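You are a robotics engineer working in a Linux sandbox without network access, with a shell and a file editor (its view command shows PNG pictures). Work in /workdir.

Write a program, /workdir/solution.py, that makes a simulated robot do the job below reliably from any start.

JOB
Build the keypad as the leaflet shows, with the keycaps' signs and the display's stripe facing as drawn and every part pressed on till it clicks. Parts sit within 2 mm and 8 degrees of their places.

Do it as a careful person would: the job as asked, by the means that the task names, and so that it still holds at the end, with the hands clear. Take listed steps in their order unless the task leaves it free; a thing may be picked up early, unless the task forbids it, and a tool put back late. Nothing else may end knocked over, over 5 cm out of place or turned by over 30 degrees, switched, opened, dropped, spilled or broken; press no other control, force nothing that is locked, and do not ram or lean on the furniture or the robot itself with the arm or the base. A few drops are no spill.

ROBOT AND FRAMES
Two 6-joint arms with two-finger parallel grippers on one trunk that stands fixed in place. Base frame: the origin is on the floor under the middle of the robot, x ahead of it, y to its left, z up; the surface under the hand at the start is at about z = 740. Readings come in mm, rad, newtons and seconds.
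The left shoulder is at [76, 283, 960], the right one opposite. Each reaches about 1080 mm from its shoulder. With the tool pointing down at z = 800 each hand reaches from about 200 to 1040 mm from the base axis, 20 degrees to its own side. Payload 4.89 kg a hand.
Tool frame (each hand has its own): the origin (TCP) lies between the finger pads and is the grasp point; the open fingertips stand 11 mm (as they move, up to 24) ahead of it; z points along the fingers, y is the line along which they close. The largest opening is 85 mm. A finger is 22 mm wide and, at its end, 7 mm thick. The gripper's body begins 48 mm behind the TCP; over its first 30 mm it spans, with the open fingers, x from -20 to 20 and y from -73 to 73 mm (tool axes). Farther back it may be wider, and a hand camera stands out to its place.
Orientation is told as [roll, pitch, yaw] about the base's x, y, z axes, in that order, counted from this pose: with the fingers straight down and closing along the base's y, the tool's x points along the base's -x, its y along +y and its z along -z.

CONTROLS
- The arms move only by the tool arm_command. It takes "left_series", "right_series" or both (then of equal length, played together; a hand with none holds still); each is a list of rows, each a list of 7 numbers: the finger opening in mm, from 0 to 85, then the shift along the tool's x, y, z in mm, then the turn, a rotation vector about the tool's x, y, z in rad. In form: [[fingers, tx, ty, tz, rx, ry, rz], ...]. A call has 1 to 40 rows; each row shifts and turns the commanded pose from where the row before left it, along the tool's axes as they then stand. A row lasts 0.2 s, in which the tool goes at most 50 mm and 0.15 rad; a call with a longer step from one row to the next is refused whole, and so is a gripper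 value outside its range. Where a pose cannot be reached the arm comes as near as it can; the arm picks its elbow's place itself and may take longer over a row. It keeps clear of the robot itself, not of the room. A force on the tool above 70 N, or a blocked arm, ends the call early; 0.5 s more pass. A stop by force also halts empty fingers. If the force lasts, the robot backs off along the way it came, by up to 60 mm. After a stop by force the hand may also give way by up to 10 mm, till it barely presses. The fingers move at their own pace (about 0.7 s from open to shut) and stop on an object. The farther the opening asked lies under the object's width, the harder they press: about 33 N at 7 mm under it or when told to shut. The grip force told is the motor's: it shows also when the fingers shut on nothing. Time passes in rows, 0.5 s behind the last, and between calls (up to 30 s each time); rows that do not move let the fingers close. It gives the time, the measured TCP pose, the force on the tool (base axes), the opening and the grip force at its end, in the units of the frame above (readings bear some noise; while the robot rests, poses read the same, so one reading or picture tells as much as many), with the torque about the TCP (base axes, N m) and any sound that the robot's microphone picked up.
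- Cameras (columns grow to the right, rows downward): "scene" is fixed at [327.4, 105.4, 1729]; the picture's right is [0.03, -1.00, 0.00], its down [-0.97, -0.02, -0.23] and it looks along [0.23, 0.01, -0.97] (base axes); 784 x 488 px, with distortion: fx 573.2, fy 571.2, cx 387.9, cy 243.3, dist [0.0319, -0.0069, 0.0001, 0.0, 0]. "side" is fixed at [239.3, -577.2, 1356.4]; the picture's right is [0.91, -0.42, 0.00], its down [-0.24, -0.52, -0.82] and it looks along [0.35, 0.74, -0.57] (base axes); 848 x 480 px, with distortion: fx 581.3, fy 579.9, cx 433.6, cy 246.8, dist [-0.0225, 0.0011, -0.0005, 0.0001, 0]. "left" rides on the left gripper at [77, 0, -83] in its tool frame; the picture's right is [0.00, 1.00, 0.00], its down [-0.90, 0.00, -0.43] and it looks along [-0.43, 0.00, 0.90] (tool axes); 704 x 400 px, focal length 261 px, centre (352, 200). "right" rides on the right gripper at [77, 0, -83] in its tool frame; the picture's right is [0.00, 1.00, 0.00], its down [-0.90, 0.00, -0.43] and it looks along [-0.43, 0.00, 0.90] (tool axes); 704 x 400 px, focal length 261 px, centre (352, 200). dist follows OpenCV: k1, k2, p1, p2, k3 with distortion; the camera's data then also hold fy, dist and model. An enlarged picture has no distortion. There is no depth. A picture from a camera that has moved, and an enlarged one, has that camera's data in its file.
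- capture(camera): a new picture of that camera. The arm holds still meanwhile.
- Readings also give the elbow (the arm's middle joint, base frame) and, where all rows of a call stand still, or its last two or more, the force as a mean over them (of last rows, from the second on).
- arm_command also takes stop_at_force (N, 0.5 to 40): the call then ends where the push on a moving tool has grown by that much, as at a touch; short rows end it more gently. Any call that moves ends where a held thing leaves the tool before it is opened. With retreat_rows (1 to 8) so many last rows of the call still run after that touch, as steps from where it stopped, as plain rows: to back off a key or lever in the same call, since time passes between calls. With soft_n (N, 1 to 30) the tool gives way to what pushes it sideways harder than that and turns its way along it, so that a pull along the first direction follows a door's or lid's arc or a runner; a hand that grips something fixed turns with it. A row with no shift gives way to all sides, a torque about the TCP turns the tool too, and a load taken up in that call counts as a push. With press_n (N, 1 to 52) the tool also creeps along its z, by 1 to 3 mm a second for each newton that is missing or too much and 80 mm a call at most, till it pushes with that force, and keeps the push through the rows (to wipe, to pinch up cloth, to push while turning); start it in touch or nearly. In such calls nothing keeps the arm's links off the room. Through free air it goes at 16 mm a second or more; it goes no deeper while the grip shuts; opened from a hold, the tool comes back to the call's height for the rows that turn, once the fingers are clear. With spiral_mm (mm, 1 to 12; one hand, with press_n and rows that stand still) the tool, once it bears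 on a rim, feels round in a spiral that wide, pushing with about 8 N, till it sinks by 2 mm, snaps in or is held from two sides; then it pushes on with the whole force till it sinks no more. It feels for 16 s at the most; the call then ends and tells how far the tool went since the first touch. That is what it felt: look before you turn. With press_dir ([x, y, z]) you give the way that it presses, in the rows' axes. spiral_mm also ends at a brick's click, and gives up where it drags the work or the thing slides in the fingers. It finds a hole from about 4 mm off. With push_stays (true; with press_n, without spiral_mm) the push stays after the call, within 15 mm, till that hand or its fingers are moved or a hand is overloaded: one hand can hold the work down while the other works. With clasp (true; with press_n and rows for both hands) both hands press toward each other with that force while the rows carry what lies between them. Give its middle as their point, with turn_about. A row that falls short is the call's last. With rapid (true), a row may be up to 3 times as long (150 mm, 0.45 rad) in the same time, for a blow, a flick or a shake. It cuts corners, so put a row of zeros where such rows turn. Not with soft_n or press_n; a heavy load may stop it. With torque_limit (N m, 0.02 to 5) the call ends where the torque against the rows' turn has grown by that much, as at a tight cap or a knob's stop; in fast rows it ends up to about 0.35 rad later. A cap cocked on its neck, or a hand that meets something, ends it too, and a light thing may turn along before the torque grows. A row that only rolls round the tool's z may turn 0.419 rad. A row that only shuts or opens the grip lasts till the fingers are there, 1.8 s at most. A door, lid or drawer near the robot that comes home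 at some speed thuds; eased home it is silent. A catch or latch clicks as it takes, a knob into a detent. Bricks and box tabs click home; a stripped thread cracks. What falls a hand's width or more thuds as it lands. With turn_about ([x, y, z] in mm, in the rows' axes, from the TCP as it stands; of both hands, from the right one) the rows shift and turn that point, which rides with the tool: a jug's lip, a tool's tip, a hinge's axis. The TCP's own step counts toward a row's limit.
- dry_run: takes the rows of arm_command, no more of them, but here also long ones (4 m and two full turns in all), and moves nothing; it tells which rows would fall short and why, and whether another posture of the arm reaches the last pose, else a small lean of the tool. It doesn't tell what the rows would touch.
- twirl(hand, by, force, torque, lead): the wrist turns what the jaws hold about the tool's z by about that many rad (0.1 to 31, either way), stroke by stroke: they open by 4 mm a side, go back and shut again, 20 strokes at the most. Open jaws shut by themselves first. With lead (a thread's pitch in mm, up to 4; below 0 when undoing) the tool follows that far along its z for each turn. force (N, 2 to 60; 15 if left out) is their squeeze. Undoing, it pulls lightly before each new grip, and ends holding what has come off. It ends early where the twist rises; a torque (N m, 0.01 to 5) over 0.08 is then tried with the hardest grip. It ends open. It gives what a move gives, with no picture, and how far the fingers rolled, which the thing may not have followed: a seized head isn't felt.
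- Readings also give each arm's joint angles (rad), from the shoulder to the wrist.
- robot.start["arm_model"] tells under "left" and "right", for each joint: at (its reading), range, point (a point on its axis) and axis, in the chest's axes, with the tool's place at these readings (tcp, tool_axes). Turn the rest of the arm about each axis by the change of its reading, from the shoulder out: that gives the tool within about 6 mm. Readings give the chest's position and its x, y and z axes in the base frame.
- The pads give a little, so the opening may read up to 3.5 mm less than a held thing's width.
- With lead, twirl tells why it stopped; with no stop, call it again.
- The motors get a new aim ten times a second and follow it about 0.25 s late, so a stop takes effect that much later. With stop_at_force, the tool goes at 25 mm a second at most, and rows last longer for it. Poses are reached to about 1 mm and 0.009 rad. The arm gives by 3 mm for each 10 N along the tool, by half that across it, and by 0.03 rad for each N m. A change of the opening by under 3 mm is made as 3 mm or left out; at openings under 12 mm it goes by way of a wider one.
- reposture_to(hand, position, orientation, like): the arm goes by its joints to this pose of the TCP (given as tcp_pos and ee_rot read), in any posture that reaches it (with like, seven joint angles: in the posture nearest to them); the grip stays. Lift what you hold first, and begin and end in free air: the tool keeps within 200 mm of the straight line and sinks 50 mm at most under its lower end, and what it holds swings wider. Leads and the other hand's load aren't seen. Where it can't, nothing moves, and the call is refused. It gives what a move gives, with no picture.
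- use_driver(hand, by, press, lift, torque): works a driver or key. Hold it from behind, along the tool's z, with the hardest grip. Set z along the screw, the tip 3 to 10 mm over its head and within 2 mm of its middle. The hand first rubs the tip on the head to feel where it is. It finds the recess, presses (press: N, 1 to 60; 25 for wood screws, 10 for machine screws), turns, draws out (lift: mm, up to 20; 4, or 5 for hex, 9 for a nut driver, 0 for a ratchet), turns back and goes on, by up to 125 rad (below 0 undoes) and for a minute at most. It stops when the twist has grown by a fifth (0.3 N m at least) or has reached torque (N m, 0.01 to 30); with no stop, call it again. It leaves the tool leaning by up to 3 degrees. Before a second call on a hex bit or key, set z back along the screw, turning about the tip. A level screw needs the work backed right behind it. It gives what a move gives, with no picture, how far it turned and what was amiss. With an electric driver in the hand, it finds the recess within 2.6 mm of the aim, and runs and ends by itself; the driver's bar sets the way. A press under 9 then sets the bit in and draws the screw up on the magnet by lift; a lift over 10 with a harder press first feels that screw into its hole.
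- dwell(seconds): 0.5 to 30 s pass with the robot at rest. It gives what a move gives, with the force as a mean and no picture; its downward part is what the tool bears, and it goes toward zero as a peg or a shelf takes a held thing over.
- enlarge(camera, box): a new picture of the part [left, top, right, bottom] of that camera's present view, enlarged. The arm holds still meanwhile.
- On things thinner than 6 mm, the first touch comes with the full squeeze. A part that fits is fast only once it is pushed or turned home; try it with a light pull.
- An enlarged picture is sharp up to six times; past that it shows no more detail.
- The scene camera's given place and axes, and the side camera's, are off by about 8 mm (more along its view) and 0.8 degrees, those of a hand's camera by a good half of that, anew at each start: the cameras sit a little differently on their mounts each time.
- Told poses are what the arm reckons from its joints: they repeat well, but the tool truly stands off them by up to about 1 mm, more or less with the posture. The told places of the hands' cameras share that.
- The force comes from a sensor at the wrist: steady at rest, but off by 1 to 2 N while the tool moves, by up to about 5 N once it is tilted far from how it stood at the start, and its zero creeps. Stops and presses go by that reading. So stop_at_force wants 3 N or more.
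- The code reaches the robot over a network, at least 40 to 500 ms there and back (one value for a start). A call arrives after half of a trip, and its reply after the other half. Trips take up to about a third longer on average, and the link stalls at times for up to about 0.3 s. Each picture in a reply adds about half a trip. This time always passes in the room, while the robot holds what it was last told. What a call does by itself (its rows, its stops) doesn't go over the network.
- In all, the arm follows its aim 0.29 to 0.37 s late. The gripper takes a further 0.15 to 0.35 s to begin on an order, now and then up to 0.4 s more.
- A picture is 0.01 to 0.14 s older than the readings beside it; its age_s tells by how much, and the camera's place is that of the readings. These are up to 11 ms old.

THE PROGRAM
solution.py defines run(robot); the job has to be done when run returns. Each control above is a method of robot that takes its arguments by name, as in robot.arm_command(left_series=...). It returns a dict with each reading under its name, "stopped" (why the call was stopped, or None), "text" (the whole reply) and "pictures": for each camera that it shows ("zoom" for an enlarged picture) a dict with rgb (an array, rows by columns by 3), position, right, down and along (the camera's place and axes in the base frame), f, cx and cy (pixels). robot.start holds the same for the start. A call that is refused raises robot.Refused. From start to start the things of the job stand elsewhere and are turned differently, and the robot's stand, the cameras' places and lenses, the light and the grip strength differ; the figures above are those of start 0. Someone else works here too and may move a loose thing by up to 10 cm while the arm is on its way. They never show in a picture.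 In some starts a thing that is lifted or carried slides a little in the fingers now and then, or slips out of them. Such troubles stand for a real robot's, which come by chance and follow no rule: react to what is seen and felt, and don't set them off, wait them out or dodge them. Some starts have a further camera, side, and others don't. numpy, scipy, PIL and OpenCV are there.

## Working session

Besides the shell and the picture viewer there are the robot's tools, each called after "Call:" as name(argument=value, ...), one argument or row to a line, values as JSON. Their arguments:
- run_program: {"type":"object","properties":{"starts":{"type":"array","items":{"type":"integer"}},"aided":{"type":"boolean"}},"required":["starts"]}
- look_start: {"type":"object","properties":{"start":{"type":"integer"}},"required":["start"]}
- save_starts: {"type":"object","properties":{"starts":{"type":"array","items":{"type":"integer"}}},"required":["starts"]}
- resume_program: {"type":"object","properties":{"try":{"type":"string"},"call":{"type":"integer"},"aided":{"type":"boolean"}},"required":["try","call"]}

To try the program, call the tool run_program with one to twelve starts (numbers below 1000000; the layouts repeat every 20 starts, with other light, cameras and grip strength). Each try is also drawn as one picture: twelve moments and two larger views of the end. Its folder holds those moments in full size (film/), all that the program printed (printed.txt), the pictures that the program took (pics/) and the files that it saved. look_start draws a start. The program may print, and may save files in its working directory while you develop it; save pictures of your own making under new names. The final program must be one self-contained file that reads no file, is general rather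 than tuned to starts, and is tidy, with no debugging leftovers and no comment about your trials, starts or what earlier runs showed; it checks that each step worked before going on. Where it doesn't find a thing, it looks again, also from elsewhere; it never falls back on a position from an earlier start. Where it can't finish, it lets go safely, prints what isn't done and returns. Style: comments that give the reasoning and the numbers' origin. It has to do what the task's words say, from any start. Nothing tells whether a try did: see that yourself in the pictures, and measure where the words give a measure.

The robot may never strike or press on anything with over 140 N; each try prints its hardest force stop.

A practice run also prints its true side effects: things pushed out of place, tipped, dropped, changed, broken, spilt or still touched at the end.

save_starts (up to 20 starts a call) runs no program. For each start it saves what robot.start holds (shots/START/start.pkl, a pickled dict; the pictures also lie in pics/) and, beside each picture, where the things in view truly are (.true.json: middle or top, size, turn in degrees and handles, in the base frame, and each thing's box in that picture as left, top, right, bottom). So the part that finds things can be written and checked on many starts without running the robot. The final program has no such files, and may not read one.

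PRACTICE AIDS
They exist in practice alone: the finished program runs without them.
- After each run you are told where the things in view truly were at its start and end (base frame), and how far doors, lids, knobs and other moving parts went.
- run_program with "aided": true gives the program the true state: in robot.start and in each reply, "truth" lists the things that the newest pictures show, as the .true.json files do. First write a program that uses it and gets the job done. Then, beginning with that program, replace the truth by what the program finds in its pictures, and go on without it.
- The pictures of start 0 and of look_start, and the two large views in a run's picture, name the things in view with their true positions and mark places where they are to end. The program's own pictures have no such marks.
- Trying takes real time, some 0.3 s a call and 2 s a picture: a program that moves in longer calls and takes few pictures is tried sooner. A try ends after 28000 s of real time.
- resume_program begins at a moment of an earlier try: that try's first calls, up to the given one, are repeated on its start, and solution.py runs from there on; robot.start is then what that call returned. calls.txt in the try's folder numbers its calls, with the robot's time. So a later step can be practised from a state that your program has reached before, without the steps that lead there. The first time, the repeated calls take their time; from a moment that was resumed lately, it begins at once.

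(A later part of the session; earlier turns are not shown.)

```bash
                bare &= other is hull or depth_outside(other.points, strewn) > 0.05
            points.append(strewn[bare])
            normals.append(hull.equations[face[bare], :3])
            paints += [paint] * bare.sum()
        self.points, self.normals = np.vstack(points), np.vstack(normals)
        for mark, paint in zip(shape.marks, shape.paints[len(hulls):]):
            for n in np.flatnonzero(self.normals[:, 2] * facing(mark) > 0.99):
                if cv2.pointPolygonTest(mark[:, :2].astype("f4"), self.points[n, :2].tolist(), False) > 0:
                    paints[n] = paint
        self.palette, self.paints = np.unique(paints, return_inverse=True)


class Surroundings:
    """What is known to stand on the table: convex solids, each with the paints that it may show."""

    def __init__(self, things, table):
        self.things, self.table = sorted(things, key=lambda thing: thing[1][:, 2].max()), table

    def room_round(self, middle):
        """A function that tells how far points within 160 mm are from the nearest thing (6 at most)."""
        size = np.array([320, 320, 64])  # of a grid of 1 mm
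        corner = np.r_[middle[:2] - 160, self.table - 10]
        field = np.tile(np.minimum(np.arange(size[2], dtype="f4") - 10, 6), (*size[:2], 1))
        for _, solid in self.things:
            low, high = np.clip((solid.min(0) - 6, solid.max(0) + 7) - corner, 0, size).astype(int)
            box = tuple(map(slice, low, high))
            if np.ptp(solid[:, 2]) > 0.1 and (high > low).all():
                grid = np.mgrid[box].transpose(1, 2, 3, 0) + corner
                field[box] = np.minimum(field[box], depth_outside(solid, grid))
        return lambda at: map_coordinates(field, np.moveaxis(at - corner, -1, 0), order=1, mode="nearest")

    def evidence(self, view, palette):
        """For each paint and pixel: 1 if it shows that paint rather than what ought to be there,
        -1 for the reverse, 0 if there's no telling. Also the height of what ought to be there."""
        things = [(("wood",), level([(0, 0)], self.table))] + self.things
        index = np.zeros(view.hidden.shape, "u1")
        for n, (_, solid) in enumerate(self.things, 1):
            cv2.fillConvexPoly(index, view.silhouette(solid), n)
        tint = tints(view)
        ought = {paint: np.array([paint in paints for paints, _ in things])[index] for paint in PAINTS}
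        plate = ought["plate"] & (view.hidden == 0)
        cast = (np.median(tint[plate], 0) - PAINTS["plate"][0]) * (1, 1, 0) if plate.sum() > 2000 else 0

        def density(paint):
            usual, spread = PAINTS[paint]
            off = (((tint - usual - cast * (paint in GREYS)) / spread) ** 2).sum(2)
            return (1 + off / 6) ** -4.5 / np.prod(spread)  # Student's t: shade and glare give long tails

        # Outlines are known to about a millimetre, so either side's paint will do near them.
        brush = np.ones((2 * round(0.5 * view.scale()) + 3,) * 2)
        known = np.max([density(paint) * cv2.dilate(where.astype("u1"), brush)
                        for paint, where in ought.items() if where.any()], 0)
        gains = np.array([(seen - known) / (seen + known + 3) for seen in map(density, palette)])
        heights = np.array([solid[:, 2].max() for _, solid in things])
        return (gains * (view.hidden == 0)).astype("f4"), heights[index]


def suspects(kind, views, around, grid):
    """(strength, point) where on a grid the views show the part's paints and nothing explains them."""
    points = grid.reshape(-1, 3)
    total, count = np.zeros((2, len(points)))
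    for view in views:
        gains, heights = around.evidence(view, set(kind.shape.paints))
        blurred = cv2.GaussianBlur(gains.max(0), (0, 0), 4 * view.scale())
        pixels = view.project(points)
        x, y = np.clip(pixels, 0, view.size - 1).astype(int).T
        shown = view.shows(pixels) & (heights[y, x] < points[:, 2] + 9)
        total, count = total + blurred[y, x] * shown, count + shown
    strength = (total / np.maximum(count, 1)).reshape(grid.shape[:2])  # glare moves from view to view
    peaks = (strength > 0.1) & (strength == cv2.dilate(strength, np.ones((9, 9))))
    return zip(strength[peaks], grid[peaks])


def likeness(skin, sights, frames):
    """For each pose, how many mm^2 in the pictures speak for the part lying there, less those against."""
    turned = frames[:, :3, :3].transpose(0, 2, 1).astype("f4")
    points = skin.points.astype("f4") @ turned + frames[:, None, :3, 3].astype("f4")
    total = np.zeros(len(frames))
    for view, gains, heights in sights:
        toward = (turned @ (view.camera[:3, 3] - frames[:, :3, 3])[..., None])[..., 0]
        shown = toward / norm(toward, axis=1, keepdims=True) @ skin.normals.T
        which, point = np.nonzero(shown > 0.1)
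        at = points[which, point]
        x, y = np.clip(view.project(at) + 0.5, 0, view.size - 1).astype(int).T
        gain = gains[skin.paints[point], y, x]
        gain[(gain < 0) & (at[:, 2] < heights[y, x])] *= 0.2  # there the part may be hidden
        total += np.bincount(which, gain * shown[which, point], len(frames))
    return total * skin.area / len(sights)


def bore_shows(views, frame):
    """Above 0 if a knob's underside, where it is in sight, has the dark bore that its top lacks."""
    total = 0
    for view in views:
        eye = apply(inverse(frame), view.camera[:3, 3])
        rings = [view.project(apply(frame, circle(diameter))).astype(int) for diameter in (3, 13)]
        if -eye[2] > 0.2 * norm(eye) and view.shows(rings[1]).all():
            middle, rim = (np.median(view.lab[ring[:, 1], ring[:, 0], 0]) + 1 for ring in rings)
            total += math.log(rim / middle) - 0.2
    return total


def find_pose(kind, views, around, near, dice):
    """The pose of a part that lies near a point, any way up, and its fit by colour and by outline.

    Thousands of random poses are scored by colour. The best are jostled, ever more gently,
    and the last few are laid on the edges. Then all is done again from where that ended.
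    """
    skin, room = Skin(kind), around.room_round(near)
    sights = [(view, *around.evidence(view, skin.palette)) for view in views]
    middle = pose((0, 0, kind.height / 2))

    def score(frames):
        sunk = -room(skin.points[::6] @ frames[:, :3, :3].transpose(0, 2, 1) + frames[:, None, :3, 3])
        mm2 = likeness(skin, sights, frames) - 6 * skin.area * np.clip((sunk - 1) / 8, 0, 0.5).sum(1)
        return mm2 / (skin.area * len(skin.points) / 4)  # a quarter of a surface shows at a time

    def jostled(frames, shift, turn):
        steps = np.tile(np.eye(4), (len(frames), 1, 1))
        steps[:, :3, :3] = Rotation.from_rotvec(dice.normal(0, turn, (len(frames), 3))).as_matrix()
        steps[:, :3, 3] = dice.normal(0, shift, (len(frames), 3))
        return frames @ middle @ steps @ inverse(middle)

    results = []
    for spread in (9, 3, 3):
        frames = jostled(np.tile(pose(near) @ inverse(middle), (4000, 1, 1)), spread, 3)
        scores = score(frames)
        for kept, shift in zip((300, 150, 100, 60, 40, 30, 20, 12), (3, 2, 1.5, 1.2, 1, 0.8, 0.6, 0.4)):
            frames = frames[np.argsort(-scores)[:kept]]
            tries = jostled(np.repeat(frames, 1800 // kept, 0), shift, shift / 7).reshape(kept, -1, 4, 4)
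            tries[:, 0] = frames
            scores = score(tries.reshape(-1, 4, 4)).reshape(kept, -1)
            frames, scores = tries[np.arange(kept), scores.argmax(1)], scores.max(1)
        for frame in frames:
            frame, share = fit(views, kind.shape, frame, (1.5, 1.5, 1.5, 0.15, 0.15, 0.15), 1.6)
            results.append((frame, score(frame[None])[0], share))
        frame, colour, share = max(results, key=lambda result: result[1] + result[2])
        near = kind.middle(frame)
        print("   pose", P6(frame @ middle), round(colour, 2), round(share, 2))  #DBG
        if colour < -0.1 or (share > 0.6 and spread < 9):  # plainly not there, or plainly found
            break
    flipped = frame @ pose((0, 0, kind.height), roll=math.pi)
    if kind is KNOB and bore_shows(views, flipped) > bore_shows(views, frame):
        frame = flipped
    return frame, colour, share


# ---------------------------------------------------------------- gripping a part that lies anyhow

LEAN_BACK, LEAN_OVER = math.radians(-35), math.radians(65)  # farther, camera or wrist meet the table


def righting(held):
    """The lean at which to set a held part down, and a cost for what is then left to do.

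    A part that ends within 35 degrees of upright falls on its foot. One that can't be brought
    so far is stood on its side (92 degrees, as a keycap rests), to be taken a second time.
    """
    if abs(held[1, 2]) > 0.7:  # held by top and underside: no lean turns it up
        return 0.0, 8.0
    tilt = wrap(math.atan2(-held[0, 2], held[2, 2]) - 0.6) + 0.6  # toward the camera
    options = []
    for rest, cost, slack in ((0, 0, math.radians(35)), (math.radians(92), 4, 0.1)):
        lean = np.clip(tilt - rest, LEAN_BACK / 2, LEAN_OVER)
        left = abs(tilt - rest - lean)
        options.append((lean, cost + 3 * left + 4 * (left > slack)))
    return min(options, key=lambda option: option[1])


def hand_cloud(width, opening):
    """Points on the hand's underside and flanks, with all that the fingers sweep as they close."""
    points = []
    for z in np.r_[0:24:2, 24:45:3]:
        outer = opening / 2 + np.interp(z, (3, 6, 12, 30, 36), (7, 11, 14, 15, 20))
        points += [(x, y, z) for x in np.linspace(-11, 11, 9) for y in np.linspace(width / 2, outer, 5)
                   if z == 0 or abs(x) == 11 or y == outer]
    points += [(x, y, z) for x, z, half in ((-20, 70, 65), (20, 70, 65), (-100, 88, 30), (54, 112, 20))
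               for y in np.linspace(0, half, 6)]  # the gripper's body, the camera, the wrist
    return np.vstack([points, np.array(points) * (1, -1, 1)])


def closing_poses(kind, frame):
    """Poses at a part's middle whose fingers close on opposite faces, along a line not too steep."""
    if kind is KNOB:  # round: close level, or nearly so
        frame = frame @ pose(yaw=math.atan2(frame[2, 1], frame[2, 0]))
    lines = [(math.cos(a), math.sin(a), 0) for a in full_circle(min(kind.grip_turn, QUARTER))]
    return [pose(kind.middle(frame), math.atan2(-x, y), roll=math.asin(z))
            for x, y, z in np.array(lines + [(0, 0, 1), (0, 0, -1)]) @ frame[:3, :3].T if abs(z) < 0.75]


def free_grasps(kind, frame, room):
    """Grasps of a part however it lies, each as (cost, pose, opening, width).

    For each closing line and lean, the fingers take the place with most room and hold. The
    costs count a further round of taking and setting down as 4.
    """
    skin = Skin(kind, 1500)
    places = np.array([(x, 0, z) for x in np.arange(-16, 16.1, 1.5) for z in np.arange(-10, 18, 1.0)])
    leans = (LEAN_BACK, -0.45, -0.25, 0, 0.25, 0.5)
    for closing, lean in itertools.product(closing_poses(kind, frame), leans):
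        base = closing @ pose(pitch=lean)
        points = apply(inverse(base) @ frame, skin.points)
        width = np.ptp(points[:, 1])
        hold = 1  # the share of the lesser face that the pads cover
        for side in (-1, 1):
            face = points[side * points[:, 1] > (side * points[:, 1]).max() - 1.1]
            covered = (abs(face[:, 0] - places[:, :1]) < 10) & (face[:, 2] > places[:, 2:] + 1)
            hold = np.minimum(hold, covered.mean(1))
        enough = hold > (0.55 if kind is KNOB else 0.15)  # a round thing held off its middle squirts out
        if not enough.any():
            continue
        spots, hold = places[enough], hold[enough]
        set_down, to_do = righting(inverse(base) @ frame)
        # Set down, the part should reach the table before the finger's corner does.
        upward = pose(pitch=set_down)[2, :3]
        fall = (points @ upward).min() - (spots @ upward - 11 * abs(upward[0])) + 1
        for spare, cramped in ((10, 0), (4.5, 1)):
            gap = room(apply(base, spots[:, None] + hand_cloud(width, width + spare))).min(1)
            costs = (to_do + cramped + 0.5 * abs(lean) + 2 * abs(closing[2, 1]) + 0.5 * np.maximum(fall, 0)
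                     + 8 * np.maximum(0.6 - hold, 0) + 0.03 * abs(spots[:, 0])
                     + np.maximum(2.5 - gap, 0) + 8 * np.maximum(1 - gap, 0))
            n = costs.argmin()
            DBG["grasp"][round(costs[n], 4)] = np.array([np.degrees(lean), np.degrees(set_down), to_do, *spots[n][::2], hold[n], gap[n], fall[n], spare])  #DBG
            yield costs[n], base @ pose(spots[n]), width + spare, width
E
cat > src/c_hand.py <<'E'


# ---------------------------------------------------------------- one arm

TIPS = 24.2  # the fingertips stand this far ahead of the TCP at small openings
TOOL_AXES = np.array([-1.0, 1.0, -1.0])  # the tool's axes in the hand's frame
OVER_FINGERS = (132, 0, 572, 250)  # the part of a hand camera's picture that open fingers leave free


class Astray(Exception):
    """A part has slipped out, has been put aside or can't be taken: it has to be looked for."""

    def __init__(self, near, hemmed_in=False):
        self.near, self.hemmed_in = np.array(near[:2]), hemmed_in


class Hand:
    """An arm. Its frame lies between the fingertips: z up the fingers, y along their closing
    line, x away from the camera. With the fingers straight down, only its yaw is left."""

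    def __init__(self, robot, side):
        self.robot, self.side = robot, side
        self.sign = 1 if side == "left" else -1
        self.read(robot.start)
        self.aim, self.yaw = self.pose.copy(), yaw_of(self.pose)
        self.opening = min(self.gap, 85.0)
        told = robot.start["pictures"][side]
        camera = pose(told["position"])
        axes = np.array([told["right"], told["down"], told["along"]]).T
        camera[:3, :3] = Rotation.from_matrix(axes).as_matrix()
        self.mount = inverse(self.pose) @ camera  # up to 10 mm off until it is calibrated
        self.lens = told["f"], np.array([told["cx"], told["cy"]])
        self.plate_z = TABLE_Z + CASE_HEIGHT
        self.calibrated = False
        self.holding = False
        self.clicks = 0  # parts heard to snap home, less those heard to pop out again

    def read(self, reply):
        roll, pitch, yaw = reply[self.side + "_ee_rot"]
        self.pose = pose(reply[self.side + "_tcp_pos"], yaw, pitch, roll) @ pose((0, 0, -TIPS))
        self.gap = reply[self.side + "_finger_gap"]
        self.force = np.array(reply[self.side + "_ft_force"])

    @property
    def at(self):
        return self.pose[:3, 3]

    def fingers(self):
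        """The pads (7 mm thick), their backs and their links as convex solids in the hand's frame."""
        inner = self.gap / 2
        lift = np.interp(self.gap, (22, 40, 60, 85), (0, 1.5, 5.5, 13))  # they swing up as they open
        profiles = (((0, 0), (7, 0), (7, 45), (0, 45)),
                    ((5, 6), (11, 6), (14, 12), (16, 50), (5, 50)),
                    ((5, 34), (20, 34), (60 - inner, 66), (-inner, 66)))
        return [np.array([(x, side * (inner + out), z + lift) for x in (-11, 11) for out, z in profile])
                for side in (-1, 1) for profile in profiles]

    def twist(self, at, yaw):
        """The wrist's angle for this yaw over this point. It is 0 along the way from the shoulder."""
        return wrap(yaw - math.atan2(at[1] - 283 * self.sign, at[0] - 76))

    def wrist_yaw(self, frame):
        """The yaw of a pose, give or take the full turns that bring it within the wrist's range."""
        at = frame[:3, 3]
        return self.twist(at, yaw_of(frame)) - self.twist(at, 0)

    def command(self, rows, **options):
        series = {self.side + "_series": np.array(rows, float).tolist()}
        reply = self.robot.arm_command(**series, **options)
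        self.read(reply)
        heard = str(reply.get("heard"))
        self.clicks += heard.count("snap") + heard.count("click") - heard.count("pop")
        dbg_call(self, rows, options, reply)  #DBG
        return reply

    def move(self, target, opening=None, step=45.0, **options):
        """Go straight to a pose, at most step mm and 0.14 rad a row. True if nothing stopped the hand."""
        if opening is not None:
            self.opening = opening
        here, there = (frame @ pose((0, 0, TIPS)) for frame in (self.aim, target))
        # Yaw and lean are blended apart, so that the wrist never takes the way over its stop.
        yaw = self.wrist_yaw(target)
        start, end = (np.r_[frame[:3, 3], angle, turn_of(pose(yaw=-angle) @ frame)]
                      for frame, angle in ((here, self.yaw), (there, yaw)))
        way = end - start
        count = math.ceil(max(1, norm(way[:3]) / step, (abs(way[3]) + norm(way[4:])) / 0.14))
        path = [nudged(pose(on[:3], on[3]), np.r_[0, 0, 0, on[4:]]) for on in np.linspace(start, end, count + 1)]
        changes = [inverse(before) @ after for before, after in zip(path, path[1:])]
        rows = [[self.opening, *change[:3, 3] * TOOL_AXES, *turn_of(change) * TOOL_AXES] for change in changes]
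        free = not any(self.command(rows[n:n + 40], **options)["stopped"] for n in range(0, count, 40))
        self.aim = target.copy()
        self.follow_readings(free)
        self.check_hold()
        return free

    def follow_readings(self, free):
        """Rows are steps from the commanded pose, which isn't told. A stop puts it where the hand is;
        else keep the reckoning of it within the 0.7 mm and 0.007 rad by which the arm may stand off."""
        if not free:
            self.aim = self.pose.copy()
        elif norm(self.force) < 4:  # under a load the arm gives way
            off = inverse(self.pose) @ self.aim
            limit = np.repeat((0.7, 0.007), 3)
            self.aim = nudged(self.pose, np.clip(np.r_[off[:3, 3], turn_of(off)], -limit, limit))
        self.yaw = self.wrist_yaw(self.aim)

    def check_hold(self):
        if self.holding and self.gap < 3:
            self.holding = False
            print("EVENT lost", self.at)  #DBG
            raise Astray(self.at)

    def settle(self, target, **options):
        """Move, then aim off by what is left: the arm only stops on a grid of about 1 mm."""
        free = self.move(target, **options)
        for _ in range(2):
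            miss = target[:3, 3] - self.at
            if not free or abs(miss).max() < 0.6:
                break
            free = self.move(shifted(self.aim, *(0.8 * miss * (abs(miss) >= 0.6))))
        return free

    def grip(self, opening):
        self.opening = opening
        self.command([[opening, 0, 0, 0, 0, 0, 0]])
        self.holding = opening == 0 and self.gap > 3

    def touch(self, depth):
        """Go down slowly until the hand meets something, by at most depth."""
        self.move(shifted(self.aim, z=-depth), step=1.5, stop_at_force=6)

    def feel_round(self):
        """Let a part that stands on a rim find its way in."""
        self.command([[self.opening, 0, 0, 0, 0, 0, 0]] * 3, press_n=10, spiral_mm=2.5)
        self.follow_readings(False)
        self.check_hold()

    def press(self, clicks, floor):
        """Push down until so many clicks are counted, with about 40 N at most and no lower than floor.

        The arm is a spring that pushes outward with a third of its load, enough to drag the
        case or to pry a switch loose. So each step (1.7 mm, 4.5 N) also gives way sideways.
        """
        for _ in range(14):
            if self.clicks >= clicks or self.force[2] > 38 or self.at[2] < floor:
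                break
            self.move(shifted(self.aim, *(0.13 * self.force[:2]), -1.7))
        self.move(self.pose if self.force[2] > 4 else self.aim)  # takes the load off

    def look(self, point, zoom):
        """An enlarged picture round a point."""
        f, centre = self.lens
        local = apply(inverse(self.pose @ self.mount), point)
        half = centre / zoom
        middle = np.clip(local[:2] / local[2] * f + centre, half, 2 * centre - half)
        return self.enlarge([*(middle - half), *(middle + half)])

    def enlarge(self, box):
        reply = self.robot.enlarge(camera=self.side, box=[float(v) for v in box])
        dbg_view(self, reply["pictures"]["zoom"])  #DBG
        return View(reply["pictures"]["zoom"], self)
E
sed -n 1,60p src/d_job.py >/dev/null; grep -n "pop" runs/*/log.txt | grep HEARD | head -3 | cut -c1-220; grep -h -o "HEARD.*" runs/*/log.txt | sed 's/[0-9.]\+/N/g' | sort | uniq -c | sort -rn | head
```

```text
runs/013_start6/log.txt:516:   #341 r 22 (478.1 -58.9 769.6 | 0.3 -0.1 -66.0) gap 17.9 F [-1.1 -0.7  5.5] {'stop_at_force': 33} stopped in row 14 (right hand): the force on the tool changed by as much as was asked; the c
runs/013_start6/log.txt:552:   #364 r 22 (489.5 -82.5 769.9 | 0.2 0.1 -66.5) gap 17.9 F [-0.1 -0.1  2.5] {'stop_at_force': 33} stopped in row 15 (right hand): the force on the tool changed by as much as was asked; the co
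    519 HEARD snap
      7 HEARD thud
      2 HEARD snap, snap
      1 HEARD snap, pop
      1 HEARD pop
```

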